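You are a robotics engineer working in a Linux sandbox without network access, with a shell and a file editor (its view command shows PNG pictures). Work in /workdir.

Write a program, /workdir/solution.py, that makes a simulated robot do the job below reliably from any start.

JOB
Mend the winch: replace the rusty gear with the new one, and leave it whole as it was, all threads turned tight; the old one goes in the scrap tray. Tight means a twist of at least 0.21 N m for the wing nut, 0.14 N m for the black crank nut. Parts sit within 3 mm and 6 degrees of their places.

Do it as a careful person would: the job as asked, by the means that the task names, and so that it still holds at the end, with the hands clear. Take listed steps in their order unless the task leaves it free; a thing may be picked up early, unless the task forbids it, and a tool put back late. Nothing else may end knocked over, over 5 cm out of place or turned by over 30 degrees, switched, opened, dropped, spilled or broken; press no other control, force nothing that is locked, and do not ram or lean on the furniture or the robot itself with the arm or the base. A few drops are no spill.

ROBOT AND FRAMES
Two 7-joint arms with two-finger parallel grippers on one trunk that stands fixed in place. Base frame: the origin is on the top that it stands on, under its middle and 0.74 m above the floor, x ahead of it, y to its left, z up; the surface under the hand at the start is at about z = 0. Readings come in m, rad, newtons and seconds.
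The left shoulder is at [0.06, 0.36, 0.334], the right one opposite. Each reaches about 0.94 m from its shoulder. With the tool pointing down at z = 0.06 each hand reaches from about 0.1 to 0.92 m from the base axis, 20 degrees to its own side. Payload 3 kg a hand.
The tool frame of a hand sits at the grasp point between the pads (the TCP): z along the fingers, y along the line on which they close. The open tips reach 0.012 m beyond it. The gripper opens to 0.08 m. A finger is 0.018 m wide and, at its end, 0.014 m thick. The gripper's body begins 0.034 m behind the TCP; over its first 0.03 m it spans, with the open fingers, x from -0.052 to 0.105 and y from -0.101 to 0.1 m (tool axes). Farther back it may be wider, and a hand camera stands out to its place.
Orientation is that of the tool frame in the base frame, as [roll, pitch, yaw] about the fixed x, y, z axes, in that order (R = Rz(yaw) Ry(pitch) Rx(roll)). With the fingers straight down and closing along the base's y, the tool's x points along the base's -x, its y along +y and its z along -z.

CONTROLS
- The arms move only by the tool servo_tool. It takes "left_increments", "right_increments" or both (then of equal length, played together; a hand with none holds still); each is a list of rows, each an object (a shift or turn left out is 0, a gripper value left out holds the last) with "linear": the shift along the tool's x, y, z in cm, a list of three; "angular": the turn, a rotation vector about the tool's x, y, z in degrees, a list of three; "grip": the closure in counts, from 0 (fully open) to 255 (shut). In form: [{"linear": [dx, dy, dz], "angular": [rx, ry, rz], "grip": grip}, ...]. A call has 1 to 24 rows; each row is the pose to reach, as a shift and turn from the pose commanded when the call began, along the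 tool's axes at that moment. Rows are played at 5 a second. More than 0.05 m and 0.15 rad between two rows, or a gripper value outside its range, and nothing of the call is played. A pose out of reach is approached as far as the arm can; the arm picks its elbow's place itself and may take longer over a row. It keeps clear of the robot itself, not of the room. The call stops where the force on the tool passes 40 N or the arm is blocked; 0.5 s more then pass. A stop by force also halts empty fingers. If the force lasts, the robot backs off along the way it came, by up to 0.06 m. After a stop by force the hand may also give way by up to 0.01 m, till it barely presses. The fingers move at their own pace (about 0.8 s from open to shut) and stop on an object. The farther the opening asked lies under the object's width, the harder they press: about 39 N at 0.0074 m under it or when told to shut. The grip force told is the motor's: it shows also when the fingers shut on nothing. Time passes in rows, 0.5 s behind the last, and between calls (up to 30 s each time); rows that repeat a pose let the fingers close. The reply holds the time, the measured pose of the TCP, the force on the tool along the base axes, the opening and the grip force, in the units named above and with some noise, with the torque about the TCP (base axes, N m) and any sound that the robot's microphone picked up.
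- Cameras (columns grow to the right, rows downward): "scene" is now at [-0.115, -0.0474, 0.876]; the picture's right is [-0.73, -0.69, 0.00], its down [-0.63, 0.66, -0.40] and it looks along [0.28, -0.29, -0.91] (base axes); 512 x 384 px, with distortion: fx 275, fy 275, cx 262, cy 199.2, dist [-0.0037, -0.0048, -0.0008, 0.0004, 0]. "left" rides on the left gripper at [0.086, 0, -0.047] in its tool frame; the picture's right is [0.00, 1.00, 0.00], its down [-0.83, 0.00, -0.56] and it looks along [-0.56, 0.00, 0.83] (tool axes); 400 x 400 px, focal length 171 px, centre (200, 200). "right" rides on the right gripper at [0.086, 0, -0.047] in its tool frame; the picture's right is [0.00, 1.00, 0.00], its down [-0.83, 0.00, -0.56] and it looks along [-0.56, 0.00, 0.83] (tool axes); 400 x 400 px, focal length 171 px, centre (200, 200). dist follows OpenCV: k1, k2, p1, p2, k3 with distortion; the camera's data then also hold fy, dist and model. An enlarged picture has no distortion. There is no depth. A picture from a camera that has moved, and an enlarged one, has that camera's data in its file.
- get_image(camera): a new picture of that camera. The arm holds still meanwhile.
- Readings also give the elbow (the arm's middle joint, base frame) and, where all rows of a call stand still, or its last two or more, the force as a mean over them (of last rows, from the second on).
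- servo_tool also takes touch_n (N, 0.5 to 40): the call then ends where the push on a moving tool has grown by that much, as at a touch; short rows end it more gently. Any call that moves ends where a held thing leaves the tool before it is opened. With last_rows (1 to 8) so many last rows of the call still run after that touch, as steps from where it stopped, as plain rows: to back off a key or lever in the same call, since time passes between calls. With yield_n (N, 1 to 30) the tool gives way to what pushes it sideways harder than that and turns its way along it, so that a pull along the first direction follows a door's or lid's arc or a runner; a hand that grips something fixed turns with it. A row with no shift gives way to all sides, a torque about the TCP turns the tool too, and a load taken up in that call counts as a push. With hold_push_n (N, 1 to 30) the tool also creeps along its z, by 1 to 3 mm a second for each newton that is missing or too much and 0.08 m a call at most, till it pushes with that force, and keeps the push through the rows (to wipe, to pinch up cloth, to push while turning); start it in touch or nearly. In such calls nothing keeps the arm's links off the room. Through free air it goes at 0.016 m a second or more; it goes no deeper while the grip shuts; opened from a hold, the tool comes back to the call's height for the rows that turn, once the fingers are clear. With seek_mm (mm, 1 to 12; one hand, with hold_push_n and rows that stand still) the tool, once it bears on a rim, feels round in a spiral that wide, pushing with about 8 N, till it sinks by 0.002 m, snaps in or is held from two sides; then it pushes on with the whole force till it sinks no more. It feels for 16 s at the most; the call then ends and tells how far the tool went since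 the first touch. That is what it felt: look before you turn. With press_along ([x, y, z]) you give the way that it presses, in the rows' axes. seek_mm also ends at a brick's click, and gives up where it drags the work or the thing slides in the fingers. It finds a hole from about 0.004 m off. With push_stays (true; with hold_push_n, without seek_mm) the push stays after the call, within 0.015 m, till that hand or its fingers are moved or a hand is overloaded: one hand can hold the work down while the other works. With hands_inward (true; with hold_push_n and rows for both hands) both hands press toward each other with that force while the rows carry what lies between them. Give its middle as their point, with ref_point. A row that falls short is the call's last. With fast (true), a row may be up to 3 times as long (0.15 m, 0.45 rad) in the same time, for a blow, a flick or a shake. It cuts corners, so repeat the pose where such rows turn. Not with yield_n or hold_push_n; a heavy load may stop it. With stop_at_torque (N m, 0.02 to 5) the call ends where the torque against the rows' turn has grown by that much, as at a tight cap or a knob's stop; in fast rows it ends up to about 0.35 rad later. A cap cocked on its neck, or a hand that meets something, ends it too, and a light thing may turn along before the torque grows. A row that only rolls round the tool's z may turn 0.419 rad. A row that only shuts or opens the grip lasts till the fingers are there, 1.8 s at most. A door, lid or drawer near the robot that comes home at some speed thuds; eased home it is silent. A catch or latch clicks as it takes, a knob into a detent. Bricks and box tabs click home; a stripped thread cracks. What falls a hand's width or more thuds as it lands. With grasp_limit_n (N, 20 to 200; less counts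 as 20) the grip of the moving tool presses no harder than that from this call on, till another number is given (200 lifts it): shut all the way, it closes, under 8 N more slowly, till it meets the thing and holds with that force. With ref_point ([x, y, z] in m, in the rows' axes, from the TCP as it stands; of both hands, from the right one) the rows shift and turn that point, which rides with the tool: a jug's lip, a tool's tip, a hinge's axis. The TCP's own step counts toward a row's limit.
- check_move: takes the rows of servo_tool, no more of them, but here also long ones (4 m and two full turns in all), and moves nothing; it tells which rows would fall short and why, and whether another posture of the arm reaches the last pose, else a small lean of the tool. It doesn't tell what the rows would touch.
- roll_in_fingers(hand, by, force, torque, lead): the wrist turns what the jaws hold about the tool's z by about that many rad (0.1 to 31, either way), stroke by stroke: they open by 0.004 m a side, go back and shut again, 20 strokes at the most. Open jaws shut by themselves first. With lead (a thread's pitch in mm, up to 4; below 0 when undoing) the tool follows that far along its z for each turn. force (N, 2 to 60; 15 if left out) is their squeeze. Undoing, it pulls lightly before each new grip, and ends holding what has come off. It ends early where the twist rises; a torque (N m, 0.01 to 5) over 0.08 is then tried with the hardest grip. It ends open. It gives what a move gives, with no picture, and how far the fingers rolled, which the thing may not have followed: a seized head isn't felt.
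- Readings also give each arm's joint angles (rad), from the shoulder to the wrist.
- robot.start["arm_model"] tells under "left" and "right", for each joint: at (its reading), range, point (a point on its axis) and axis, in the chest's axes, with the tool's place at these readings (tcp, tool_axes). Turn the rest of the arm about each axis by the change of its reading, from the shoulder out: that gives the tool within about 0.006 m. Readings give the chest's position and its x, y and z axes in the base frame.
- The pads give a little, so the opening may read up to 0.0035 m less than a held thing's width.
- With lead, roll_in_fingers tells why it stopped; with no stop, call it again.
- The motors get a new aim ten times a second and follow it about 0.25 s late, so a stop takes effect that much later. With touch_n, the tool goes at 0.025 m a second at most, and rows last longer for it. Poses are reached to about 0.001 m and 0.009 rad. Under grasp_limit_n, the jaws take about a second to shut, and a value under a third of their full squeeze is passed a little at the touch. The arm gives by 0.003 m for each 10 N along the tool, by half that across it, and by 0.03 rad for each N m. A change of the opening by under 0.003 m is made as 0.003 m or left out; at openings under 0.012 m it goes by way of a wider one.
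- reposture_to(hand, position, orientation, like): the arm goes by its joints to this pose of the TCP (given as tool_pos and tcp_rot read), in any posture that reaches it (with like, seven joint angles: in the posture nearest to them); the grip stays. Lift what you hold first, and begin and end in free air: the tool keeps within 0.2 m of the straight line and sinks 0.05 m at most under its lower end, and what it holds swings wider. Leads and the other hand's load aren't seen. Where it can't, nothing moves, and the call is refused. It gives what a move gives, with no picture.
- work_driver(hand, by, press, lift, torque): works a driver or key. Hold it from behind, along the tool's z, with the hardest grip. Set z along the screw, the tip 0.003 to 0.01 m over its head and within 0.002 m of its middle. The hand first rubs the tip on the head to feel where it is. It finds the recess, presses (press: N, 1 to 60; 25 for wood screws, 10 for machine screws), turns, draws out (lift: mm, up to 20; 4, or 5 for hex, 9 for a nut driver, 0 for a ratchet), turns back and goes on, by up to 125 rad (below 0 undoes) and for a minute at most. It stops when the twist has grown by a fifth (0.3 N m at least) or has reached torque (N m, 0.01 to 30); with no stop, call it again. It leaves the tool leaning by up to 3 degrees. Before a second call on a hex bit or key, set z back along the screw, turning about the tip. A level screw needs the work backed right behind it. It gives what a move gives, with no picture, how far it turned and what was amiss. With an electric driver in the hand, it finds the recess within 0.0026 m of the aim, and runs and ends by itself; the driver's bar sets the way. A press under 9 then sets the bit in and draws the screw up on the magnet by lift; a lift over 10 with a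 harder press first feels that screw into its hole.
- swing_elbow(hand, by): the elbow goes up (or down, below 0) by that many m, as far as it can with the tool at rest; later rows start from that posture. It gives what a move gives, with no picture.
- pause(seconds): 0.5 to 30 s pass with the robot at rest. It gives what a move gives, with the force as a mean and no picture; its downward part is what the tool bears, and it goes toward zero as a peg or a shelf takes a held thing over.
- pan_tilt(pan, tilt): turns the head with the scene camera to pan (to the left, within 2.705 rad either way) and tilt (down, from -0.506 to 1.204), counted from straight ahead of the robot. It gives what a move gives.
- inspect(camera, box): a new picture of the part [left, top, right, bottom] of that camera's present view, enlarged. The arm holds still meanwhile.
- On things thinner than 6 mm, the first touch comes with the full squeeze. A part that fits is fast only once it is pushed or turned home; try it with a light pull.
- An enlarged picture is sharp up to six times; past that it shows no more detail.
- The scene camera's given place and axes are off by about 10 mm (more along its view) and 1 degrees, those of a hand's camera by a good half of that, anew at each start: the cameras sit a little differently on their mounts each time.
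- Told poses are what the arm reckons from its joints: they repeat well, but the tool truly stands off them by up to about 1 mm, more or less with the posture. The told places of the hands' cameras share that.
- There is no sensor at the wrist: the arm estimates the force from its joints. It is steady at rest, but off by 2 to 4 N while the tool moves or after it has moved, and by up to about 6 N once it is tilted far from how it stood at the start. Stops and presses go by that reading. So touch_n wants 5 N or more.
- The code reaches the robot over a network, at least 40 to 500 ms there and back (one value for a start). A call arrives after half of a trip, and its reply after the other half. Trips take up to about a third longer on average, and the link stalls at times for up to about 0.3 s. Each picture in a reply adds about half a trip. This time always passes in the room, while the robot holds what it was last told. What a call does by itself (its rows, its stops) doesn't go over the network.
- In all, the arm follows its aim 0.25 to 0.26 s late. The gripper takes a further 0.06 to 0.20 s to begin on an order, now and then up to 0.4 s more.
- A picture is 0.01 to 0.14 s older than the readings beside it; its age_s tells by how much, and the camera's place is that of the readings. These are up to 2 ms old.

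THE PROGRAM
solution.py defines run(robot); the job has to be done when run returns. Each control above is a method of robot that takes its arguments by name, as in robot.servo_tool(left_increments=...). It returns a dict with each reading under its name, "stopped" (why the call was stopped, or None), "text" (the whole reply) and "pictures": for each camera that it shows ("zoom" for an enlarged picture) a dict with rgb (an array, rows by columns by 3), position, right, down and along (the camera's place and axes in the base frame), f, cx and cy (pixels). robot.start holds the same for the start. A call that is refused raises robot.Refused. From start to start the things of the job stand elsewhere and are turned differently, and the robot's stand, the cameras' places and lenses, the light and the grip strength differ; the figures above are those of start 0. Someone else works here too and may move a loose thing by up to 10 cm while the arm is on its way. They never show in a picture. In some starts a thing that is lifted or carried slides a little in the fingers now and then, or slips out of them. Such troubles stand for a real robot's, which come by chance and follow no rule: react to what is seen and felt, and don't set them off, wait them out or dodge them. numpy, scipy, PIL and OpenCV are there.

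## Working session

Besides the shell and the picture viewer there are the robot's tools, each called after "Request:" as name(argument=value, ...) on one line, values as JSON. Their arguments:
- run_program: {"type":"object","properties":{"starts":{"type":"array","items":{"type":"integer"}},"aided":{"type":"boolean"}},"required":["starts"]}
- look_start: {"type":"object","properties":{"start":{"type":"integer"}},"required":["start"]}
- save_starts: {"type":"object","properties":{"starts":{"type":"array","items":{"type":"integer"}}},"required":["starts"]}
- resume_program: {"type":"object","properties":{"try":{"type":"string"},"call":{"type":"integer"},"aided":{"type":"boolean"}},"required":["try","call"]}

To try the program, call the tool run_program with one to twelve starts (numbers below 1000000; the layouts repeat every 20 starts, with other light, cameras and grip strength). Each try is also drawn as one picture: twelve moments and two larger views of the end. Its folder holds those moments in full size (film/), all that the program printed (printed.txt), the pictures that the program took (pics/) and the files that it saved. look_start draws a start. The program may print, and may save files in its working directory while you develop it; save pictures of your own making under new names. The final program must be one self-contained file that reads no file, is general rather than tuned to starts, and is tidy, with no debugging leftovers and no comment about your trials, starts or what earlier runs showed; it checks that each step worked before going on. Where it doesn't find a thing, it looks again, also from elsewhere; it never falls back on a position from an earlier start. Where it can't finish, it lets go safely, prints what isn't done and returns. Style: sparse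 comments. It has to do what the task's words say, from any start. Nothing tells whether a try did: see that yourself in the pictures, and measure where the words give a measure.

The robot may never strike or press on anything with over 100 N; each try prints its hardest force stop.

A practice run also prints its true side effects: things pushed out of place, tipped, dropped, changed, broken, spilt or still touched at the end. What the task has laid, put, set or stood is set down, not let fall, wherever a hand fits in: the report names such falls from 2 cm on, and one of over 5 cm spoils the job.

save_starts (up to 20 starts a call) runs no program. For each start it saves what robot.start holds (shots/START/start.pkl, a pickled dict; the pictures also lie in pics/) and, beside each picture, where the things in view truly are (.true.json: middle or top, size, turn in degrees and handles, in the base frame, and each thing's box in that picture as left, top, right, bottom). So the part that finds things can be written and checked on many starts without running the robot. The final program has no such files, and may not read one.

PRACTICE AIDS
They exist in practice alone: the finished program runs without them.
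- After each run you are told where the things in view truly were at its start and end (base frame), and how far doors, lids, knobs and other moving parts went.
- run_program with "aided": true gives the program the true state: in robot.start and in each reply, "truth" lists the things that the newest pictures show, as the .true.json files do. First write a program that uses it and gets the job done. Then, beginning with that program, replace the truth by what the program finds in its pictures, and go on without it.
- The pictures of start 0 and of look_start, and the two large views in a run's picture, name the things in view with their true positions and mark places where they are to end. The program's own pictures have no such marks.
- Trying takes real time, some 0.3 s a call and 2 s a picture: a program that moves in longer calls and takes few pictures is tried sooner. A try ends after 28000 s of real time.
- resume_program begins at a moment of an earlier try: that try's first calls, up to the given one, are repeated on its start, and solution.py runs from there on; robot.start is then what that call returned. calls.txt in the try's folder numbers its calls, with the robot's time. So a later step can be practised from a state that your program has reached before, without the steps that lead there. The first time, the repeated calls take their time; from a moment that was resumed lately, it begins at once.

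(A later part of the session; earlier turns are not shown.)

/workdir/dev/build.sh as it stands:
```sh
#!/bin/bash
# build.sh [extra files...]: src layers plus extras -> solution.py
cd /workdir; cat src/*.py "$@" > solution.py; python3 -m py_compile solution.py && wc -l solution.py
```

```bash
cd /workdir && cat src/80_job.py
```

```text
STROKE = PI / 2  # the wrist turns a nut this far to either side of its middle
FIRM = 0.43  # N m: tight for any of the nuts, with room for the friction of the part under it


class Job(Hands):
    def __init__(self, robot):
        super().__init__(robot)
        self.arm = None  # the arm that works on the winch

    def plan_slide(self, places, costs):
        """The easiest arm, hold and place to slide the winch to."""
        winch, overlap, foot, options = self.winch, self.bench.overlap, self.winch.outline()[::6], []
        near, wide = self.heights(winch, margin=0), self.heights(winch, margin=0.035)
        for hold, arm in itertools.product(winch.holds(), self.arms):
            start, ends = winch.pose @ hold, places @ hold
            total = costs + winch.effort(places, hold) + 3 * (arm.strain(start) + arm.strain(ends)) + 0.02 * abs(arm.wrist(start))
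            for k in (total + 3 * overlap(wide, ends, BODY).clip(0)).argsort()[:60]:
                way = winch.sweep(places[k], hold)
                if overlap(near, way, foot).max() < 0.002 and overlap(near, way @ hold, BODY).max() < 0:
                    tight = overlap(wide, way, foot).max().clip(0) + overlap(wide, way @ hold, BODY).max().clip(0)
                    options.append((total[k] + 3 * (tight + arm.strain(way @ hold).max()), arm, hold, way))
        for _, arm, hold, way in sorted(options, key=lambda option: option[0])[:80]:
            if self.feasible(arm, arm.strain(way @ hold).max(), way[2::2] @ hold, way[0] @ hold):
                return arm, hold, way[-1]
        raise NoWay('the winch cannot be moved to where it is needed')

    def slide_winch(self, places, costs):
        winch = self.winch
        arm, hold, place = self.plan_slide(places, costs)
        hold = self.grasp(arm, winch, hold)
        arm.held = winch
        arm.follow(winch.sweep(place, hold) @ hold, 0.005, 0.03)
        self.release(arm)
        self.sight(arm, winch)
        if norm((winch.pose - place)[:2, 3]) > 0.015 or abs(heading(inverse(place) @ winch.pose)) > 0.15:
            raise Setback('the winch did not follow the hand')

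    def awkward(self, arm, places):
        """How far the winch's pins lie out of the arm's easy reach at each place, and how deep the hand on them would cut into things."""
        pins = np.array([[-STUD, 0, 0], [STUD, 0, 0], [SPINDLE, 0, 0]])
        swept = np.concatenate([pin + 0.11 * circle(16) + 0.105 * Z for pin in pins])
        crowding = arm.crowding(pins @ places[:, :3, :3].transpose(0, 2, 1) + places[:, None, :3, 3]).max(1)
        return crowding + self.bench.overlap(self.heights(self.winch, margin=0.005), places, swept).clip(0)

    def errands(self, arm):
        return sum(0.01 * (arm.crowding(self.where(thing)[:3, 3]) > 0.01) for thing in (self.new, self.tray))

    def choose_arm(self):
        self.arm = min(self.arms, key=lambda arm: self.awkward(arm, self.winch.pose[None])[0] + self.errands(arm))

    def work_places(self, arms):
        """Places for the winch, and how badly each suits the work of one of these arms."""
        now = self.winch.pose
        places = np.array([moved(T, shift) for T in turned(now, np.linspace(-1.2, 1.2, 13)) for shift in grid(0.25, 0.0125)])
        places = places[np.min([arm.crowding(places[:, :3, 3]) for arm in arms], 0) < 0.01]
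        costs = np.min([20 * self.awkward(arm, places) + self.errands(arm) for arm in arms], 0)
        costs += 20 * self.bench.overlap(self.heights(self.winch, margin=0.025), places, self.winch.outline()[::6]).clip(0)
        return places, costs + np.linalg.norm((places - now)[:, :3, 3], axis=1)

    def make_room(self):
        """Chooses the arm for the work; a winch that stands too near the robot is slid clear of it."""
        self.choose_arm()
        if self.awkward(self.arm, self.winch.pose[None])[0] > 0.015:
            self.slide_winch(*self.work_places(self.arms))
            self.choose_arm()

    def draw_back(self, part):
        """Slides the winch away from a part that lies beside it."""

        def gap(places):
            local = np.linalg.inv(places) @ part.pose
            return np.hypot((abs(local[..., 0, 3]) - STUD).clip(0), local[..., 1, 3])

        part.lost = True
        places, costs = self.work_places([self.arm])
        farther = gap(places) > gap(self.winch.pose) + 0.025
        self.slide_winch(places[farther], (costs + 4 * (0.15 - gap(places)).clip(0))[farther])
        part.lost = False

    def bring_out(self, part, users):
        """Parks a part for these arms, or at least makes room for a hold on it."""
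        try:
            self.park(part, self.arms, users)
        except NoWay:
            if part not in self.loose():
                raise
            with contextlib.suppress(NoWay):
                return self.drag(part)
            self.draw_back(part)

    def tidy(self):
        """Parks the parts that have dropped onto other things or close to them, as far as a hand gets at them."""
        for part in sorted(self.loose(self.winch, self.tray), key=lambda part: -part.corners()[:, 2].min()):
            if part.stray and self.heights(part, margin=0.04)[self.bench.footprint(part.corners())].max() > 0:
                with contextlib.suppress(NoWay):
                    self.park(part, self.arms, [self.arm])

    def put_back(self):
        off = inverse(self.origin) @ self.winch.pose
        if norm(off[:2, 3]) > 0.025 or abs(heading(off)) > 0.3:
            misses = grid(0.01, 0.005, (X, Y, 10 * Z))
            self.slide_winch(np.array([self.origin @ level([x, y, 0], yaw) for x, y, yaw in misses]), abs(misses) @ [3, 3, 0.3])

    def calibrate(self):
        """Fits the camera's mount and the winch to close pictures from three sides."""
        arm, winch, views, poses = self.arm, self.winch, [], []
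        for wrist in (-1.7, 0, 1.7):
            self.travel(arm, arm.over(winch.pose[:3, 3] + 0.15 * Z, wrist), 0.04)
            views.append(arm.look(np.r_[winch.corners(), apply(arm.at, fingertips(arm.width))], 0.02))
            self.trace(views[-1], winch)
            poses.append(fit(views[-1:], winch.shape, winch.pose, (0.01, 0.01, 0.01, 0.03, 0.03, 0.2)))
        if max(norm((T - poses[0])[:3, 3]) for T in poses) > 0.015:
            raise Setback('the winch has moved')
        T = reconcile(views, winch.shape, poses)
        arm.mount.error[:3] += T[2, 3] * arm.mount.told[2, :3]
        winch.pose = level(T[:3, 3] * [1, 1, 0], heading(T))
        for part in [self.crank] + self.wings:
            self.trace_fitted(views[-1], part)
        self.crank.seat = winch.fitted[self.crank]

    def on_axis(self, nut, wrist, height):
        """The tool's pose on a nut that stands that high over its seat."""
        return self.arm.over(apply(self.winch.pose @ nut.seat, nut.grip + height * Z), wrist)

    def spiral(self, nut, start, end, swing, lift=0.0):
        """Poses that turn the hand about the nut's axis and follow its thread."""
        wrists = np.linspace(start, end, 1 + min(24, max(1, math.ceil(abs(end - start) / swing))))[1:]
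        return [self.on_axis(nut, wrist, nut.height(wrist - start) + lift) for wrist in wrists]

    def note(self, nut, angle, wrist):
        nut.undone += angle
        seat = inverse(self.winch.pose) @ self.on_axis(nut, wrist, nut.height()) @ inverse(hand(nut.grip, 0))
        self.winch.take(nut, seat)

    def turn_nut(self, nut, start, end, swing=0.32, **options):
        """Turns a nut with the fingers as they are; gives the wrist's angle reached, and whether the twist stopped it."""
        arm = self.arm
        lead = math.copysign(nut.play * (arm.width > nut.width + 0.005), end - start)
        stopped = arm.play(self.spiral(nut, arm.wrist(arm.goal), end + lead, swing), **options)
        reached = np.clip(arm.wrist(arm.goal) - lead, min(start, end), max(start, end))
        self.note(nut, reached - start, reached)
        if stopped and 'torque' not in stopped and not (lead and 'left the tool' in stopped):
            raise Setback('the hand was stopped on the %s' % nut.name)
        return reached, bool(stopped)

    def regrip(self, nut, start, end):
        """Lets the nut go, turns back and takes it again for driving."""
        arm, height = self.arm, nut.height()
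        if abs(arm.joints[2]) > 1:
            arm.jaws(nut.opening)
            arm.straighten()
        rows = [(wrist, 0) for wrist in np.linspace(arm.wrist(arm.goal), start, 3)[1:]]
        rows += [(wrist, nut.hop) for wrist in np.linspace(start, end, 9)]
        rows += [(end, share * nut.hop) for share in (0.6, 0.3, 0, 0)]
        poses = [self.on_axis(nut, wrist, height + above) for wrist, above in rows]
        stopped = arm.play(poses, {1: nut.opening, len(rows) - 1: nut.driving})
        if stopped or (arm.at - arm.goal)[2, 3] > 0.002 and arm.force[2] > 4 or not (nut.driving or arm.grips(nut.width)):
            raise Setback('the fingers missed the %s' % nut.name)

    def comes_off(self):
        """Tells by a light pull whether the nut in the fingers is free."""
        arm = self.arm
        start, z = arm.goal, arm.at[2, 3]
        for height in (0.003, 0.005):
            arm.play([moved(start, (z - start[2, 3] + height) * Z)] * 2)
            if arm.at[2, 3] - z < height - 0.002:
                arm.play([start])
                return False
        return True

    def grasp_nut(self, nut, wrist):
        """Takes a nut on its thread with the wrist as near to that angle as it goes; gives the angle."""
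        arm, holds = self.arm, nut.holds()
        angles = [arm.wrist(self.where(nut) @ hold) for hold in holds]
        self.grasp(arm, nut, holds[np.argmin([abs(angle - wrist) + 10 * (abs(angle) > 2.4) for angle in angles])])
        return arm.wrist(arm.at)

    def unscrew(self, nut):
        """Runs a nut up its thread, and keeps hold of it for the last turn."""
        arm = self.arm
        wrist = self.grasp_nut(nut, -STROKE)
        for _ in range(30):
            if nut.undone > 0.9 * THREAD and arm.grips(nut.width) and self.comes_off():
                nut.in_hand = inverse(hand(nut.grip, 0))
                return self.lift(arm, nut)
            if wrist > STROKE - 0.1 and nut.driving and nut.undone + PI > 0.9 * THREAD:
                arm.jaws(nut.opening + 0.005)
                wrist = self.grasp_nut(nut, -STROKE)
            elif wrist > STROKE - 0.1:
                self.regrip(nut, wrist, wrist - PI)
                wrist -= PI
            wrist = self.turn_nut(nut, wrist, STROKE, stop_at_torque=0.7)[0]
        raise Stuck('the %s does not come off' % nut.name)

    def take_off(self, part):
        if isinstance(part, Nut) and part in self.winch.fitted:
            self.unscrew(part)
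        for arm in self.arms:
            if arm.held:
                self.park(arm.held, [arm], [self.arm])
        if part in self.winch.fitted:
            self.park(part, [self.arm], [self.arm])
        self.tidy()

    def in_tray(self, part):
        return part in self.loose() and (abs(apply(inverse(self.tray.pose) @ part.pose, part.shape.corners()))[:, :2] < [0.078, 0.063]).all()

    def tray_plan(self, arms, freedom):
        shifts, freedom = grid(0.03, 0.015) * [1.5, 1, 1], max(freedom, self.old.fallen())
        stance = self.old.stances(freedom)[0]
        places = np.array([self.tray.pose @ level(shift + 0.004 * Z, yaw) @ stance for shift in shifts for yaw in np.arange(12) * PI / 6])
        return self.choose(self.old, places, np.repeat(np.linalg.norm(shifts, axis=1), 12), arms, freedom)

    def scrap(self):
        """Takes the rusty gear to the tray, by way of the bench if one hand can't do it."""
        old, tray = self.old, self.tray
        if self.in_tray(old):
            return
        plan = self.tray_plan([self.arm], 0)
        if not plan and (old in self.winch.fitted or self.arm.held):
            self.park(old, [self.arm], {self.arm, min(self.arms, key=lambda arm: arm.crowding(tray.pose[:3, 3]))})
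        plan = plan or self.tray_plan(self.arms, 1)
        if not plan:
            self.bring_out(old, self.arms)
            raise Setback('the scrap tray is hard to reach')
        arm, place = plan[0], inverse(tray.pose) @ self.take_up(old, plan)
        self.travel(arm, moved(tray.pose @ place, 0.05 * Z) @ inverse(old.in_hand))
        self.trace(arm.look(tray.corners(), 0.025), tray)
        self.set_down(arm, tray.pose @ place)
        if not self.in_tray(old):
            raise Setback('the rusty gear is not in the tray')

    def fetch(self, part, seats):
        """Picks a part up; gives the one of these seats that suits the wrist best."""
        for _ in range(5):
            places = np.array([self.winch.pose @ seat for seat in seats])
            plan = not part.fallen() and self.choose(part, places, np.zeros(len(places)), [self.arm], seats=True)
            if plan and plan[0] is self.arm:
                return inverse(self.winch.pose) @ self.take_up(part, plan)
            self.bring_out(part, [self.arm] if self.arm.crowding(self.where(part)[:3, 3]) < 0.01 else self.arms)
        raise Stuck('the %s cannot be taken in the way it has to be fitted' % part.name)

    def align(self, part, seat, height):
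        """Brings the held part that high over its seat, after a look at both."""
        arm, winch = self.arm, self.winch

        def over(above):
            return winch.pose @ moved(seat, (height + above) * Z) @ inverse(part.in_hand)

        aside = 0.1 * winch.pose[:3, 1] * (part is self.plate)  # the plate would hide the winch
        self.travel(arm, min((moved(over(0.022), sign * aside) for sign in (-1, 1)), key=lambda T: arm.strain(T) + 0.1 * T[0, 3]))
        self.trace(arm.look(winch.corners(), 0.025), winch)
        self.go(arm, over(0.022))
        if self.trace_held(arm):
            arm.move(over(0.022))
        if max(arm.lower(over(0.01)), arm.lower(over(0))) > 0.003:
            self.start_over(part, 'met something over the winch')

    def start_over(self, part, reason):
        """Takes the held part back to the bench, to be gripped afresh."""
        self.lift(self.arm, part)
        self.park(part, [self.arm], [self.arm])
        raise Setback('the %s %s' % (part.name, reason))

    def push_home(self, part, place):
        """Lowers the held part onto its place. Where it catches, it is rubbed round under a light push, then tried a little turned."""
        arm = self.arm
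        sizes = np.r_[np.linspace(0.001, 0.003, 21), 0.002, 0, 0]
        shifts = sizes[:, None] * [turn(0.75 * k * Z)[0] for k in range(24)]
        homes = [place @ level(0 * Z, k * 0.0006 / part.lever) @ inverse(part.in_hand) for k in (0, 1, -1, 2, -2, 0)]
        for home, following in zip(homes, homes[1:]):
            for rubbed in (False, True):
                if arm.lower(moved(home, -0.004 * Z)) < 0.006:
                    if home is not homes[0]:
                        arm.play([homes[0]])
                    return
                if not rubbed:
                    arm.play([moved(arm.goal, shift) for shift in shifts], hold_push_n=4)
                    arm.goal = moved(arm.goal, (arm.at - arm.goal)[2, 3] * Z)
                arm.rise(arm.at[2, 3] + 0.002)
            arm.follow([moved(following, (arm.goal - following)[2, 3] * Z)])
        self.start_over(part, 'does not go home')

    def is_home(self, part):
        return part in self.winch.fitted and (self.winch.fitted[part] - part.seat)[2, 3] < 0.003

    def put_on(self, part):
        arm, winch = self.arm, self.winch
        seat = level(part.seat[:3, 3], heading(self.crank.seat) if part in (self.crank, self.new) else 0)
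        if self.is_home(part) and abs(wrap(heading(winch.fitted[part]) - heading(seat), part.period)) < 0.08:
            return
        seat = self.fetch(part, turned(seat, np.arange(0, 6, part.period)))
        self.align(part, seat, PIN_TOP + 0.002 - seat[2, 3])
        self.push_home(part, winch.pose @ seat)
        self.release(arm)
        winch.take(part, seat)
        self.sight(arm, part)
        if not self.is_home(part):
            raise Setback('the %s is not home' % part.name)

    def start_thread(self, nut):
        """Sets a nut on its thread and gives it the first half turn."""
        arm = self.arm
        nut.undone = THREAD
        self.fetch(nut, turned(nut.seat, np.arange(0, 6, nut.period or PI / 6)))
        hold = hand(nut.grip, hand_yaw(inverse(nut.in_hand)))
        self.align(nut, inverse(self.winch.pose) @ self.on_axis(nut, STROKE, 0) @ inverse(hold), nut.height() + 0.004)
        skew = inverse(nut.in_hand @ hold)
        lift = arm.lower(self.on_axis(nut, STROKE, 0) @ skew, 5) - nut.height() - 0.001
        arm.play([T @ skew for T in self.spiral(nut, STROKE, STROKE, 1, lift) + self.spiral(nut, STROKE, -STROKE, 0.2, lift)])
        if self.comes_off():
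            self.start_over(nut, 'did not catch the thread')
        arm.held = None
        self.note(nut, -2 * STROKE, -STROKE)

    def engage(self, nut):
        """Closes the fingers for driving."""
        arm = self.arm
        if abs(arm.width - max(nut.driving, nut.width)) > 0.004:
            arm.jaws(nut.driving)
        if not (nut.driving or arm.grips(nut.width)):
            raise Setback('the fingers missed the %s' % nut.name)

    def twist(self, nut):
        """How hard the fingers twist the nut: the change of the wrist's reading as they let go."""
        arm = self.arm
        arm.rest()
        loaded = arm.twist
        arm.jaws(nut.opening + 0.007)
        arm.rest()
        return loaded - arm.twist

    def screw_on(self, nut):
        """Runs a nut down its thread, and tightens it in small steps until it is firm, or tight and turning no farther."""
        arm = self.arm
        if nut in self.winch.fitted and nut.undone > THREAD - STROKE:
            self.unscrew(nut)
        if nut in self.winch.fitted:
            wrist = self.grasp_nut(nut, STROKE)
        else:
            self.start_thread(nut)
            wrist = -STROKE
        twists, stopped, limit = [0.0], False, min(nut.undone, 0) - PI
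        while twists[-1] < FIRM and sum(twist > nut.tight + 0.05 for twist in twists) < 12:
            if nut.undone < limit:
                raise Setback('the %s does not get tight' % nut.name)
            if wrist < 0.1 - STROKE:
                self.regrip(nut, wrist, wrist + PI)
                wrist += PI
            self.engage(nut)
            if nut.undone > 0.5 and twists[-1] < 0.1 and not stopped:
                wrist, stopped = self.turn_nut(nut, wrist, max(wrist - nut.undone + 0.3, -STROKE), stop_at_torque=0.45)
            else:
                step = 0.05 if stopped or max(twists[-3:]) > 0.15 else 0.12
                wrist, stopped = self.turn_nut(nut, wrist, wrist - step, 0.06)
                twists.append(self.twist(nut))
        arm.rise(arm.goal[2, 3] + 0.03)
        if nut.undone > THREAD / 3:
            self.unscrew(nut)
            self.start_over(nut, 'jammed on its thread')

    def steps(self):
        """What is to be done, in order: the words for it, the method and its arguments."""
        steps = [('find the things', self.survey), ('make room', self.make_room), ('measure the winch', self.calibrate)]
        steps += [('take the %s off' % part.name, self.take_off, part) for part in self.stack[::-1]]
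        steps += [('scrap the rusty gear', self.scrap)]
        steps += [('fit the %s' % part.name, self.screw_on if isinstance(part, Nut) else self.put_on, part) for part in [self.new] + self.stack]
        return steps + [('put the winch back', self.put_back), ('clear the hands', self.make_way)]

    def recover(self):
        """Gets the hands clear, and finds what was lost."""
        for arm in self.arms:
            arm.goal = arm.at
            if arm.held is self.winch or not arm.held and arm.at[2, 3] < OVER:
                arm.let_go(0.006)
                arm.retreat(OVER + 0.02)
            elif arm.held:
                self.lift(arm, arm.held)
        for thing in self.loose():
            if thing.lost:
                self.find(thing)

    def do(self, step, *parts):
        for attempt in range(8):
            try:
                if attempt:
                    self.recover()
                return step(*parts)
            except (Setback, self.robot.Refused) as trouble:
                print('Trying again:', trouble)
        raise Stuck('too many setbacks')

    def give_up(self):
        """Puts down what the hands hold, and takes them away."""
        for arm in self.arms:
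            if arm.held not in (None, self.winch):
                with contextlib.suppress(Setback, Stuck, self.robot.Refused):
                    self.lift(arm, arm.held)
                    self.park(arm.held, [arm], [arm])
            with contextlib.suppress(Setback, self.robot.Refused):
                if arm.held:
                    arm.lower(moved(arm.goal, -arm.goal[2, 3] * Z))
                arm.let_go(GAP)
                arm.rise(HIGH)


def run(robot):
    job = Job(robot)
    steps = job.steps()
    for k, (_, *step) in enumerate(steps):
        try:
            job.do(*step)
        except Stuck as trouble:
            job.give_up()
            print('Stopped: %s. Not done: %s.' % (trouble, ', '.join(words for words, *_ in steps[k:])))
            return
    print('The winch is mended.')
```

```bash
cd /workdir && cat src/70_hands.py
```

```text
OVER = 0.135  # empty fingers pass over the loose parts, wherever they are


def hover(T):
    return moved(T, max(0.03, OVER - T[2, 3]) * Z)


class Hands(Eyes):
    """Moves the hands and carries things."""

    def __init__(self, robot):
        super().__init__(robot)
        self.shunned = []  # places where setting something down went wrong
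        self.missed = []  # poses in which the fingers failed to get hold

    def route(self, arm, start, end, field, points):
        """A way that stays low but clears everything; it ends over end if that isn't clear."""
        poses = arm.line(start, end)
        z = poses[:, 2, 3]
        needed = np.maximum(z + self.bench.overlap(field, poses, points) + 0.018 + 0.02 * arm.bumps, min(z[0], z[-1]))
        needed[[0, -1]] = np.maximum(needed[[0, -1]], z[[0, -1]])
        steps = np.linalg.norm(np.diff(poses[:, :2, 3], axis=0), axis=1) + 0.1 * abs(np.diff(arm.wrist(poses))) + 0.002
        along = np.r_[0, np.cumsum(steps)]
        poses[:, 2, 3] = (needed - abs(along[:, None] - along)).max(1)
        return poses

    def load(self, part, in_hand, width):
        """Points of the hand and of what it holds, in the tool's axes."""
        return np.concatenate([BODY, fingertips(width)] + ([apply(in_hand, part.outline())] if part else []))

    def way(self, arm, target, width=None):
        """Raises the hand as the way to the target needs it, and gives that way."""
        if not arm.held:
            arm.rise(min(OVER, target[2, 3]))
        points = self.load(arm.held, arm.held and arm.held.in_hand, max(width or 0, arm.width))
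        poses = self.route(arm, arm.goal, target, self.heights(), points)
        arm.rise(poses[0, 2, 3])
        return poses

    def untwist(self, arm):
        """Unwinds the shoulder: with the elbow swung out, the hand passes the place where the upper arm stands upright."""
        arm.run_through(self.way(arm, arm.station(0.47, 0.95)), 0.01)
        if arm.twisted():
            arm.swing(-0.03)
            arm.move(arm.station(0.63, 0.95), 0.01)

    def go(self, arm, target, width=None, within=0.003):
        for _ in range(3):
            if arm.twisted():
                self.untwist(arm)
            arm.straighten()
            watched = arm.inward(target) < min(0.6, arm.inward(arm.goal) - 0.2)
            *stretches, last = np.array_split(self.way(arm, target, width), 4 if watched else 1)
            for stretch in stretches:
                arm.run_through(stretch, 0.03)
                arm.straighten()
                if arm.twisted():
                    break
            else:
                return arm.run_through(last, within, width=width)
        raise Setback('the %s arm keeps winding up' % arm.side)

    def make_way(self, *arms):
        """Sends the other arms to their places of rest."""
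        for arm in self.arms:
            if arm not in arms and not arm.resting():
                self.go(arm, arm.home, within=0.01)
                arm.straighten()

    def travel(self, arm, target, width=None, within=0.003):
        self.make_way(arm)
        self.go(arm, target, width, within)
        arm.straighten()

    def look_about(self, arm, stations):
        """Wide pictures from high up; a station is a distance and a bearing from the shoulder, and the hand's yaw."""
        views = []
        for radius, inward, yaw in stations:
            self.travel(arm, hand(arm.station(radius, inward)[:3, 3], arm.sign * yaw), within=0.01)
            views.append(arm.look())
        return views

    def survey(self):
        """Looks along the bench with both hands, maps it, and finds the winch, the new gear and the tray."""
        for arm in self.arms:
            arm.rise(HIGH)
            arm.straighten()
        views = []
        for arm in sorted(self.arms, key=lambda arm: -arm.inward(arm.at)):
            own = self.look_about(arm, [(0.36, 0.8, PI / 2), (0.34, -0.15, -1.0)])
            sight_fingers(own + [View(self.robot.start['pictures'][arm.side], arm.mount, self.robot.start[arm.side + '_width'])])
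            self.bench.learn(*own)
            outward = max(angle for angle in (0.15, 0.5, 0.8)
                          if angle < 0.2 or self.bench.is_bare(arm.station(0.35, -angle)[:3, 3] - 0.13 * arm.sign * Y))
            arm.home = arm.station(0.35, -outward)
            views += own + self.look_about(arm, [(0.35, -outward, 1.3)])
            self.bench.learn(views[-1])
        further = list(itertools.product([(0.33, 0.1, 1.5), (0.4, 1.0, 0.5), (0.4, 0.4, -0.5)], self.arms))
        for thing in (self.winch, self.new, self.tray):
            while not self.spot(views, thing):
                if not further:
                    raise Stuck('the %s is nowhere to be seen' % thing.name)
                station, arm = further.pop()
                views += self.look_about(arm, [station])
            self.bench.bare |= self.bench.footprint(thing.corners(), 0.02)
        self.origin = self.winch.pose
        for arm in self.arms:
            fit([view for view in views if view.mount is arm.mount], self.winch.shape, self.origin, ON_BENCH, mount=arm.mount)

    def find(self, thing):
        """Looks for a thing that has slipped or was moved, from several sides and ever farther round."""
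        last, cells = thing.pose[:3, 3], self.bench.cells
        arm = min(self.arms, key=lambda arm: arm.crowding(last) + 0.1 * arm.resting())
        over = cells.reshape(-1, 3)[(self.bench.distance(last) + 10 * arm.crowding(cells)).argmin()]
        guesses, checked = [], [(0, None)]
        for wrist, height, reach in ((0, 0.2, 0.12), (1.7, 0.2, 0.12), (-1.7, 0.2, 0.15), (0.8, 0.3, 0.35), (-0.8, 0.3, 0.35), (1.7, 0.2, 0.35)):
            with contextlib.suppress(Setback):
                self.travel(arm, arm.over(over + height * Z, wrist), within=0.01)
            if thing in [self.old, self.new] + self.stack and self.on_seat(arm, thing):
                return
            checked += [self.second_look(arm, thing, *guess) for guess in guesses]
            quality, T = max(checked, key=lambda entry: entry[0])
            if quality > thing.SEEN + 0.05 + 0.1 * (reach < 0.2):
                return self.found_at(thing, T)
            guesses = self.guesses(arm, thing, reach)
        raise Stuck('the %s is lost' % thing.name)

    def choose(self, part, places, costs, arms, freedom=0, seats=False):
        """The easiest arm, hold and place to carry a part to, or None. Seats on the winch are known to have room."""
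        holder = [arm for arm in self.arms if arm.held is part]
        source = holder[0].goal @ part.in_hand if holder else self.where(part)
        fields, options = [self.heights(part, margin=margin) for margin in (0.015, 0.005 * (freedom < 2), 0)], []
        for hold in [inverse(part.in_hand)] if holder else part.holds(freedom):
            opening = part.span(hold) + GAP
            start, ends = source @ hold, places @ hold
            cramped, blocked = (not holder and part not in self.winch.fitted and max(
                0, self.bench.overlap(wide, start[None], BODY)[0], self.bench.overlap(near, start[None], fingertips(opening))[0])
                for wide, near in zip(fields, fields[1:]))
            able = holder or [arm for arm in arms if arm.strain(start) < 0.2]
            misses = sum(mismatch(start, T) < 0.015 for T in self.missed) * (not holder and part not in self.winch.fitted)
            if not able or misses > 1 or blocked > 0.003 or apply(start, BODY)[:, 2].min() < 0.004:
                continue
            crowded = self.bench.overlap(fields[0], ends, self.load(part, inverse(hold), opening)).clip(0) * (not seats)
            for arm in able:
                strain = (arm.strain(ends) + (0 if holder else arm.strain(start))) * (4 if part.fallen() and not freedom else 1)
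                total = costs + 3 * (strain + cramped) + 10 * (blocked + crowded) + 0.2 * (lean(start @ FLIP) + misses) + 2 * opening
                total += 0.02 * (abs(arm.wrist(start)) + abs(arm.wrist(ends))) + 0.05 * arm.resting()
                best = [k for k in total.argsort() if crowded[k] < 0.001][:2 if freedom < 2 else 1]
                options += [(total[k], strain[k], arm, hold, places[k]) for k in best]
        for _, strain, arm, hold, place in sorted(options, key=lambda option: option[0])[:(25, 45, 150)[freedom]]:
            onward = self.route(arm, source @ hold, place @ hold, fields[0], self.load(part, inverse(hold), part.span(hold)))
            if self.feasible(arm, strain, [*onward[::5], place @ hold, moved(place @ hold, 0.04 * Z), hover(place @ hold)], source @ hold):
                return arm, hold, place
        return None

    def feasible(self, arm, strain, onward, start):
        """Tells whether the arm gets to start and along the onward way; the robot is asked where that is in doubt."""
        apart = min(norm((T - other.home)[:2, 3]) for T in onward for other in self.arms if other is not arm)
        if strain < 0.2 and (strain > 0.005 or apart < 0.3):
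            self.make_way(arm)
            way = self.route(arm, arm.goal, start if arm.held else hover(start), self.heights(), self.load(None, None, 0.05))
            return arm.reaches([*way[::5], start, *onward])
        return strain < 0.2

    def spots(self, part, arms, carriers, freedom):
        """Places on the bench within easy reach of these arms, and what it costs to use each."""
        cells = self.bench.cells[::4, ::4]

        def distance(T):
            return np.linalg.norm(cells - T[:3, 3] * [1, 1, 0], axis=-1)

        crowding = sum(arm.crowding(cells) for arm in arms)
        apart = [(self.tray.pose, 0.21, 2), (self.winch.pose, 0.17, 2)] + [(other.pose, 0.11, 1) for other in self.loose(part)]
        apart += [(arm.home, 0.25, 8) for arm in self.arms if {*arms, *carriers} - {arm}] + [(T, 0.08, 8) for T in self.shunned]
        cost = sum(weight * (gap - distance(T)).clip(0) for T, gap, weight in apart)
        cost += 0.4 * distance(self.where(part)) + 10 * crowding + 2 * (0.13 - self.bench.elbow_room()[::4, ::4]).clip(0)
        free = (self.heights(part, margin=0.04)[::4, ::4] < 0) & (crowding < 0.01)
        best = cost[free].argsort()[:250]
        options = [(level(p, k * PI / 6) @ stance, value + lean(stance))
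                   for stance in part.stances(freedom) for p, value in zip(cells[free][best], cost[free][best]) for k in range(12)]
        if not options:
            raise NoWay('there is no room on the bench for the %s' % part.name)
        places, costs = (np.array(column) for column in zip(*options))
        return places, costs + (self.hindrance(part, places, arms) if freedom else 0)

    def hindrance(self, part, places, arms):
        """How hard it would be for one of the arms to take a proper hold of the part at each place."""
        field, points = self.heights(part), self.load(None, None, 0.05)
        return np.min([3 * arm.strain(places @ hold) + 10 * self.bench.overlap(field, places @ hold, points).clip(0)
                       for hold in part.holds() or part.holds(1) or part.holds(2) for arm in arms], 0)

    def nearest_hold(self, part, hold, wanted):
        """The same hold on a part that was seen anew, turned by the part's symmetry toward the wanted pose."""
        off = turn_vector((inverse(self.where(part)) @ wanted @ inverse(hold))[:3, :3])[2]
        return level(0 * Z, off - (wrap(off, part.period) if part.period else 0)) @ hold

    def grasp(self, arm, part, hold):
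        """Takes a part in the fingers after a look at it; gives the hold that it used."""
        wanted, width = self.where(part) @ hold, part.span(hold)
        self.travel(arm, hover(wanted), width + GAP)
        while True:
            self.sight(arm, part)
            hold = self.nearest_hold(part, hold, wanted)
            target = self.where(part) @ hold
            gap = max((arm.goal - target)[2, 3], 0.025)
            arm.move(moved(target, gap * Z))
            if gap < 0.06:
                break
            arm.move(moved(target, 0.025 * Z))
        self.missed.append(target)
        if arm.lower(target, 8) > 0.002:
            raise Setback('the fingers came down on something beside the %s' % part.name)
        arm.jaws(0)
        if not arm.grips(width):
            raise Setback('the fingers missed the %s' % part.name)
        off = inverse(arm.at) @ self.missed.pop()
        part.in_hand = pose(off[:3, 3] * [1, 0, 1], turn(turn_vector(off[:3, :3]) * Y)) @ inverse(hold)
        return hold

    def lift(self, arm, part):
        """Draws a grasped part straight up until it is clear; one that sticks is put back."""
        start, seat = arm.goal, self.winch.fitted.get(part)
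        if seat is not None:
            self.winch.give_up(part)
        arm.held, part.stray = part, False
        depth = self.bench.overlap(self.heights(margin=0.01), arm.goal[None], apply(part.in_hand, part.outline()))[0]
        if not arm.pull(max(depth, 0) + 0.018, 12):
            arm.lower(start)
            self.release(arm)
            if seat is None:
                part.lost = True
            else:
                self.winch.take(part, seat)
            raise Setback('the %s is stuck' % part.name)

    def set_down(self, arm, place):
        part = arm.held
        self.shunned.append(place)
        self.travel(arm, moved(place, 0.028 * Z) @ inverse(part.in_hand))
        self.trace_held(arm)
        target = place @ inverse(part.in_hand)
        arm.move(moved(target, max((arm.goal @ part.in_hand - place)[2, 3], 0.01) * Z))
        if (arm.goal - target)[2, 3] > 0.03:
            arm.move(moved(target, 0.02 * Z))
        if arm.lower(moved(target, -0.008 * Z)) > 0.016:
            raise Setback('the %s met something before it stood' % part.name)
        self.shunned.pop()
        self.release(arm)
        if lean(place) < 0.6:  # it settles on its foot
            part.pose = level(np.r_[part.pose[:2, 3], place[2, 3] * (lean(place) < 0.1)], heading(part.pose))
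        self.sight(arm, part)

    def release(self, arm):
        arm.let_go(GAP)
        arm.rise(arm.goal[2, 3] + 0.03)

    def take_up(self, part, plan):
        """Lifts a part as planned, unless it is in the hand; gives the place, as the hold now needs it."""
        arm, hold, place = plan
        if arm.held is not part:
            place = place @ hold @ inverse(self.grasp(arm, part, hold))
            self.lift(arm, part)
        return place

    def plan_drag(self, part):
        """An arm and its way to draw a part into the open with shut fingers."""
        overlap, field, points = self.bench.overlap, self.heights(part, margin=0.005), self.load(None, None, 0)
        middle, shifts = centre(part.corners()), grid(0.3, 0.02)
        slides = np.array([[pose(share * shift) for share in np.linspace(0, 1, 10)] for shift in shifts])
        costs = self.hindrance(part, slides[:, -1] @ part.pose, self.arms) + 0.3 * np.linalg.norm(shifts, axis=1)
        core, options = middle + 0.6 * (apply(part.pose, part.outline()[::4]) - middle), []
        clear = [k for k in costs.argsort() if costs[k] < costs[len(costs) // 2] - 0.03 and overlap(field, slides[k], core).max() < 0]
        for k, yaw, tilt in itertools.product(clear[:60], np.arange(24) * PI / 12, (0, 0.3, -0.3)):
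            way = slides[k] @ pose(middle + 0.012 * Z) @ leaning(yaw, tilt, False)
            if overlap(field, way, points).max() < 0:
                options += [(costs[k] + 3 * arm.strain(way).max() + 0.1 * abs(tilt), arm, way) for arm in self.arms]
        for _, arm, way in sorted(options, key=lambda option: option[0])[:20]:
            if self.feasible(arm, arm.strain(way).max(), [*way, hover(way[-1])], way[0]):
                return arm, way
        raise NoWay('there is no way to get at the %s' % part.name)

    def drag(self, part):
        arm, way = self.plan_drag(part)
        self.travel(arm, hover(way[0]), 0)
        self.sight(arm, part)
        arm.move(moved(way[0], 0.03 * Z))
        height = arm.lower(moved(way[0], -0.01 * Z)) - 0.01
        arm.follow([moved(way[-1], height * Z)], 0.008, hold_push_n=6)
        part.pose = moved(part.pose, (arm.at - way[0])[:3, 3] * [1, 1, 0])
        arm.goal = arm.at
        arm.rise(OVER)
        self.sight(arm, part)

    def park(self, part, arms, users):
        """Carries a part with one of the arms to a free place that the users reach."""
        for freedom in range(1 if part in self.winch.fitted else 3):
            plan = self.choose(part, *self.spots(part, users, arms, freedom), arms, freedom)
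            if plan:
                return self.set_down(plan[0], self.take_up(part, plan))
        raise NoWay('there is no way to put the %s aside' % part.name)
```

```bash
cd /workdir && cat dev/log.py /tmp/x_stop.py dev/brief.sh dev/show.sh dev/sum.sh
```

```text
# ---- development tail: logging and checkpoints ----
import pickle as _pickle, os as _os, traceback as _tb, time as _time
np.set_printoptions(precision=2, suppress=True, linewidth=220)
RESUME = None


class _Log:
    f = None
    calls = 0
    truth = {}
    pic = 0


def log(*a):
    if _Log.f is None:
        _Log.f = open('log.txt', 'w')
    print(*a, file=_Log.f, flush=True)


_print = print


def print(*a, **k):
    if 'file' not in k:
        log('!!', *a)
    _print(*a, **k)


def _pp(T):
    return '[%.1f %.1f %.1f] yaw %.1f lean %.1f' % (*(T[:3, 3] * 1000), math.degrees(heading(T)), math.degrees(lean(T)))


class _Proxy:
    def __init__(self, robot):
        self._r, self.start, self.Refused = robot, robot.start, robot.Refused

    def __getattr__(self, name):
        def call(**kw):
            r = getattr(self._r, name)(**kw)
            _Log.calls += 1
            side = 'left' if 'left_increments' in kw or kw.get('hand') == 'left' or kw.get('camera') == 'left' else 'right' if name != 'pause' else _Log.side
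            _Log.side = side
            opts = {k: (len(v) if k.endswith('increments') else round(v, 3) if isinstance(v, float) else v) for k, v in kw.items()}
            if name == 'pause' and not _Log.every:
                _Log.reply = r
                return r
            s = '  #%d %s %s' % (_Log.calls, name, ' '.join('%s=%s' % (k[:5], v) for k, v in opts.items()))
            if name == 'check_move':
                s += ' ' + r['text'][:160]
            elif side + '_tool_pos' in r and name not in ('inspect', 'get_image'):
                T = pose(r[side + '_tool_pos'], Rotation.from_euler('xyz', r[side + '_tcp_rot']).as_matrix())
                q = r[side + '_joint angles']
                s += ' t%.0f %s f%s tq %.2f w %.1f q3 %.2f q7 %.2f q2 %.2f ey %.2f' % (r['clock'], _pp(T @ FLIP), np.array(r[side + '_ft_force']).round(0), r[side + '_wrist_torque'][2], r[side + '_width'] * 1000, q[2], q[6], q[1], r[side + '_elbow'][1])
                if r['stopped']:
                    s += ' STOP ' + r['stopped'].replace('the force on the tool changed by as much as was asked', 'touch').replace("the commanded pose now lies on the row's line, as far along as the tool got", 'line').replace('stopped in ', '')[:150]
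                s += ''.join(' | ' + l for l in r['text'].split('\n') if not l.startswith(('left', 'right', 'chest', 'head', 'clock', 'stopped', 'truth', 'stops so far')) and l.strip())[:200]
            log(s)
            job = _Log.job
            for arm in job.arms if job and name == 'servo_tool' else ():
                if arm.held and arm.side == side:
                    want = T @ arm.held.in_hand
                    c = arm.held.shape.corners()
                    mid = apply(want, (c.min(0) + c.max(0)) / 2)
                    ts = [t for t in r.get('truth', []) if 'centre' in t and arm.held.name.split()[0] in t['name'] and arm.held.name.split()[-1] == t['name'].split()[-1]]
                    if ts:
                        t = min(ts, key=lambda t: norm(np.array(t['centre']) - mid))
                        d = T[:3, :3].T @ (np.array(t['centre']) - mid) * 1000
                        if norm(d) > 2.5 or abs(t['tilt'] - math.degrees(lean(want))) > 2:
                            log('        SLID?', t['name'], d.round(1), 'tilt', t['tilt'], 'vs %.1f' % math.degrees(lean(want)))
            seen = {}
            for t in r.get('truth', []):
                if 'centre' in t and any(k in t['name'] for k in ('winch', 'gear', 'nut', 'tray')):
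                    seen.setdefault(t['name'], []).append(t)
            for n, ts in seen.items():
                now = ' & '.join('%s y%s t%s z%s' % (t['centre'], t['yaw'], t['tilt'], t['foot_top_z'][0]) for t in ts)
                if now != _Log.truth.get(n) and (name != 'servo_tool' or r['stopped'] or _Log.every):
                    _Log.truth[n] = now
                    log('        T', n, now)
            return r
        return call


_Log.every, _Log.side, _Log.job = False, 'right', None
_match = match


def match(views, shape, poses, *a, **k):
    t = _time.time()
    T, q = _match(views, shape, poses, *a, **k)
    log('     match n%d %s q %.2f (%.1fs)' % (len(shape.edges), _pp(T), q, _time.time() - t))
    return T, q


_support = support


def support(views, shape, T, others=()):
    q = _support(views, shape, T, others)
    if __import__('sys')._getframe(1).f_code.co_name == 'trace_held':
        log('     nominal q %.2f' % q, _pp(T))
    return q


_reconcile = reconcile


def reconcile(views, shape, poses):
    T = _reconcile(views, shape, poses)
    log('     reconciled', _pp(T), ['%.2f/%.2f' % (_support([v], shape, T), _support([v], v.fingers, v.tool)) for v in views])
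    return T


def _trace(cls, name):
    inner = getattr(cls, name)

    def outer(self, *a, **k):
        log('   >', name, *[x.name if isinstance(x, Thing) else x.side if isinstance(x, Arm) else '%.4f' % x if isinstance(x, float) else '' for x in a])
        before = name == 'trace_held' and a[0].held.in_hand
        r = inner(self, *a, **k)
        if name == 'trace_held':
            h = inverse(a[0].held.in_hand) @ FLIP
            d = a[0].held.in_hand @ inverse(before)
            log('     hold', _pp(h), 'slid %s' % r, 'change', d[:3, 3] * 1000, np.degrees(turn_vector(d[:3, :3])), 'world', _pp(a[0].at @ a[0].held.in_hand))
        if name == 'twist':
            log('     twist %.2f at %.0f' % (r, math.degrees(a[0].undone)))
        if name == 'calibrate':
            log('     mount', self.arm.mount.error * 1000, _pp(self.winch.pose))
        if name == 'second_look':
            log('     second %.2f' % r[0], _pp(r[1]))
        if name in ('choose', 'plan_slide'):
            log('     plan', r and (r[0].side, _pp(r[1] @ FLIP), _pp(r[2])))
        return r
    setattr(cls, name, outer)


for _n in 'choose plan_slide grasp lift set_down trace_held trace_fitted align slide_winch park find recover push_home calibrate twist start_thread on_seat guesses second_look start_over give_up drag draw_back'.split():
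    if hasattr(Job, _n):
        _trace(Job, _n)
_do = Job.do


def _state(job):
    import copy
    robot = job.robot
    job.robot = job.arms[0].robot = job.arms[1].robot = None
    mod = __import__('sys').modules
    try:
        return _dump(job)
    finally:
        job.robot = job.arms[0].robot = job.arms[1].robot = robot


class _P(_pickle.Pickler):
    def persistent_id(self, o):
        if isinstance(o, type) and globals().get(o.__name__) is o and o.__name__ in ('Job', 'Arm', 'Mount', 'Bench', 'Shape', 'Thing', 'Part', 'Nut', 'CapNut', 'Winch'):
            return o.__name__


class _U(_pickle.Unpickler):
    def persistent_load(self, n):
        return globals()[n]


def _dump(o):
    import io, zlib
    b = io.BytesIO()
    _P(b).dump(o)
    return zlib.compress(b.getvalue())


def _logged_do(self, step, *parts):
    _Log.step += 1
    _Log.job = self
    if _Log.step <= _Log.skip:
        return
    log('== step', _Log.step, step.__name__, *[p.name for p in parts], 'after call', _Log.calls)
    open('job%02d.bin' % _Log.step, 'wb').write(_state(self))
    return _do(self, step, *parts)


Job.do = _logged_do
_Log.step = _Log.skip = 0
_run, _init = run, Job.__init__


def _resumed_init(self, robot):
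    import io, zlib
    self.__dict__.update(_U(io.BytesIO(zlib.decompress(RESUME[0]))).load().__dict__)
    self.robot = self.arms[0].robot = self.arms[1].robot = robot
    _Log.skip, _Log.calls = RESUME[1] - 1, RESUME[2]
    self.tray.__dict__.update({k: v for k, v in Thing('scrap tray', {'red': tray_shape()}, PI).__dict__.items() if k not in ('pose', 'lost')})
    self.winch.__dict__.update({k: v for k, v in Winch([]).__dict__.items() if k in ('pieces', 'colour', 'mark', 'frame')})
    for a, b in zip([self.old, self.new] + self.stack, [gear('rusty gear', 'rust'), gear('new gear', 'gold'), cover_plate(), wing_nut(-STUD), wing_nut(STUD), crank(), black_nut()]):
        a.__dict__.update({k: v for k, v in b.__dict__.items() if k not in ('pose', 'lost', 'seat', 'in_hand', 'undone')})
    self.winch.rebuild()
    self.winch.faint, self.winch.stray, self.knob.__class__ = 0.0, False, CapNut
    for arm in self.arms:
        arm.bumps = 0
    self.shunned, self.missed = [], []
    _Log.job = self


def run(robot):
    if RESUME:
        Job.__init__ = _resumed_init
    try:
        _run(_Proxy(robot))
    except Exception:
        log(_tb.format_exc())
        print(_tb.format_exc()[-600:])
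    print('steps', _Log.step)

_steps = Job.steps
Job.steps = lambda self: _steps(self)[:RESUME[1]]
#!/bin/bash
# brief.sh run: plans, setbacks and stops
grep -E '^== step|FAULT|^!!|     plan \(|> (drag|draw_back|slide_winch|find|start_over)|STOP.*passed' /workdir/runs/$1/log.txt | sed -e 's/ lean / l/g; s/ yaw / y/g; s/  */ /g; s/Trying again://' | cut -c1-${W:-120} | uniq -c | sed 's/^ *1 //; s/^ *//'
#!/bin/bash
# show.sh run first-step [last-step]: condensed log
awk -v a="$2" -v b="${3:-$2}" '/^== step/{s=$3} s>=a&&s<=b' /workdir/runs/$1/log.txt | sed -e 's/servo_tool //; s/ lean / l/; s/ yaw / y/; s/  */ /g; s/ q3 [-0-9.]*//; s/ (right hand)//; s/ (left hand)//' | cut -c1-${W:-170}
#!/bin/bash
# sum.sh run-prefix: one block per run
for r in /workdir/runs/$1*; do
 echo "$(basename $r) tw: $(grep -E '^     twist|^== step' $r/log.txt | awk '/^==/{if(t)printf "%s ",t; t=""} /twist/{t=$2"@"$4} END{print t}') wig $(grep -c 'hold_=4' $r/log.txt) rep $(grep -c reposture $r/log.txt) slid $(grep -c 'slid True' $r/log.txt)/$(grep -c 'SLID?' $r/log.txt) short $(grep -c 'fall short' $r/log.txt) minq $(grep -A1 -E 'inspect' $r/log.txt | grep -oE 'q 0\.[0-9]+' | sort | head -3 | tr -d 'q' | tr '\n' ' ') $(grep -o 'hardest press.*' $r/log.txt | tail -1) $(grep -oE 'limit at [0-9]+ N' $r/log.txt | tr '\n' ' ')"
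done
```

```bash
cd /workdir && dev/build.sh dev/log.py
```

```text
2181 solution.py
```

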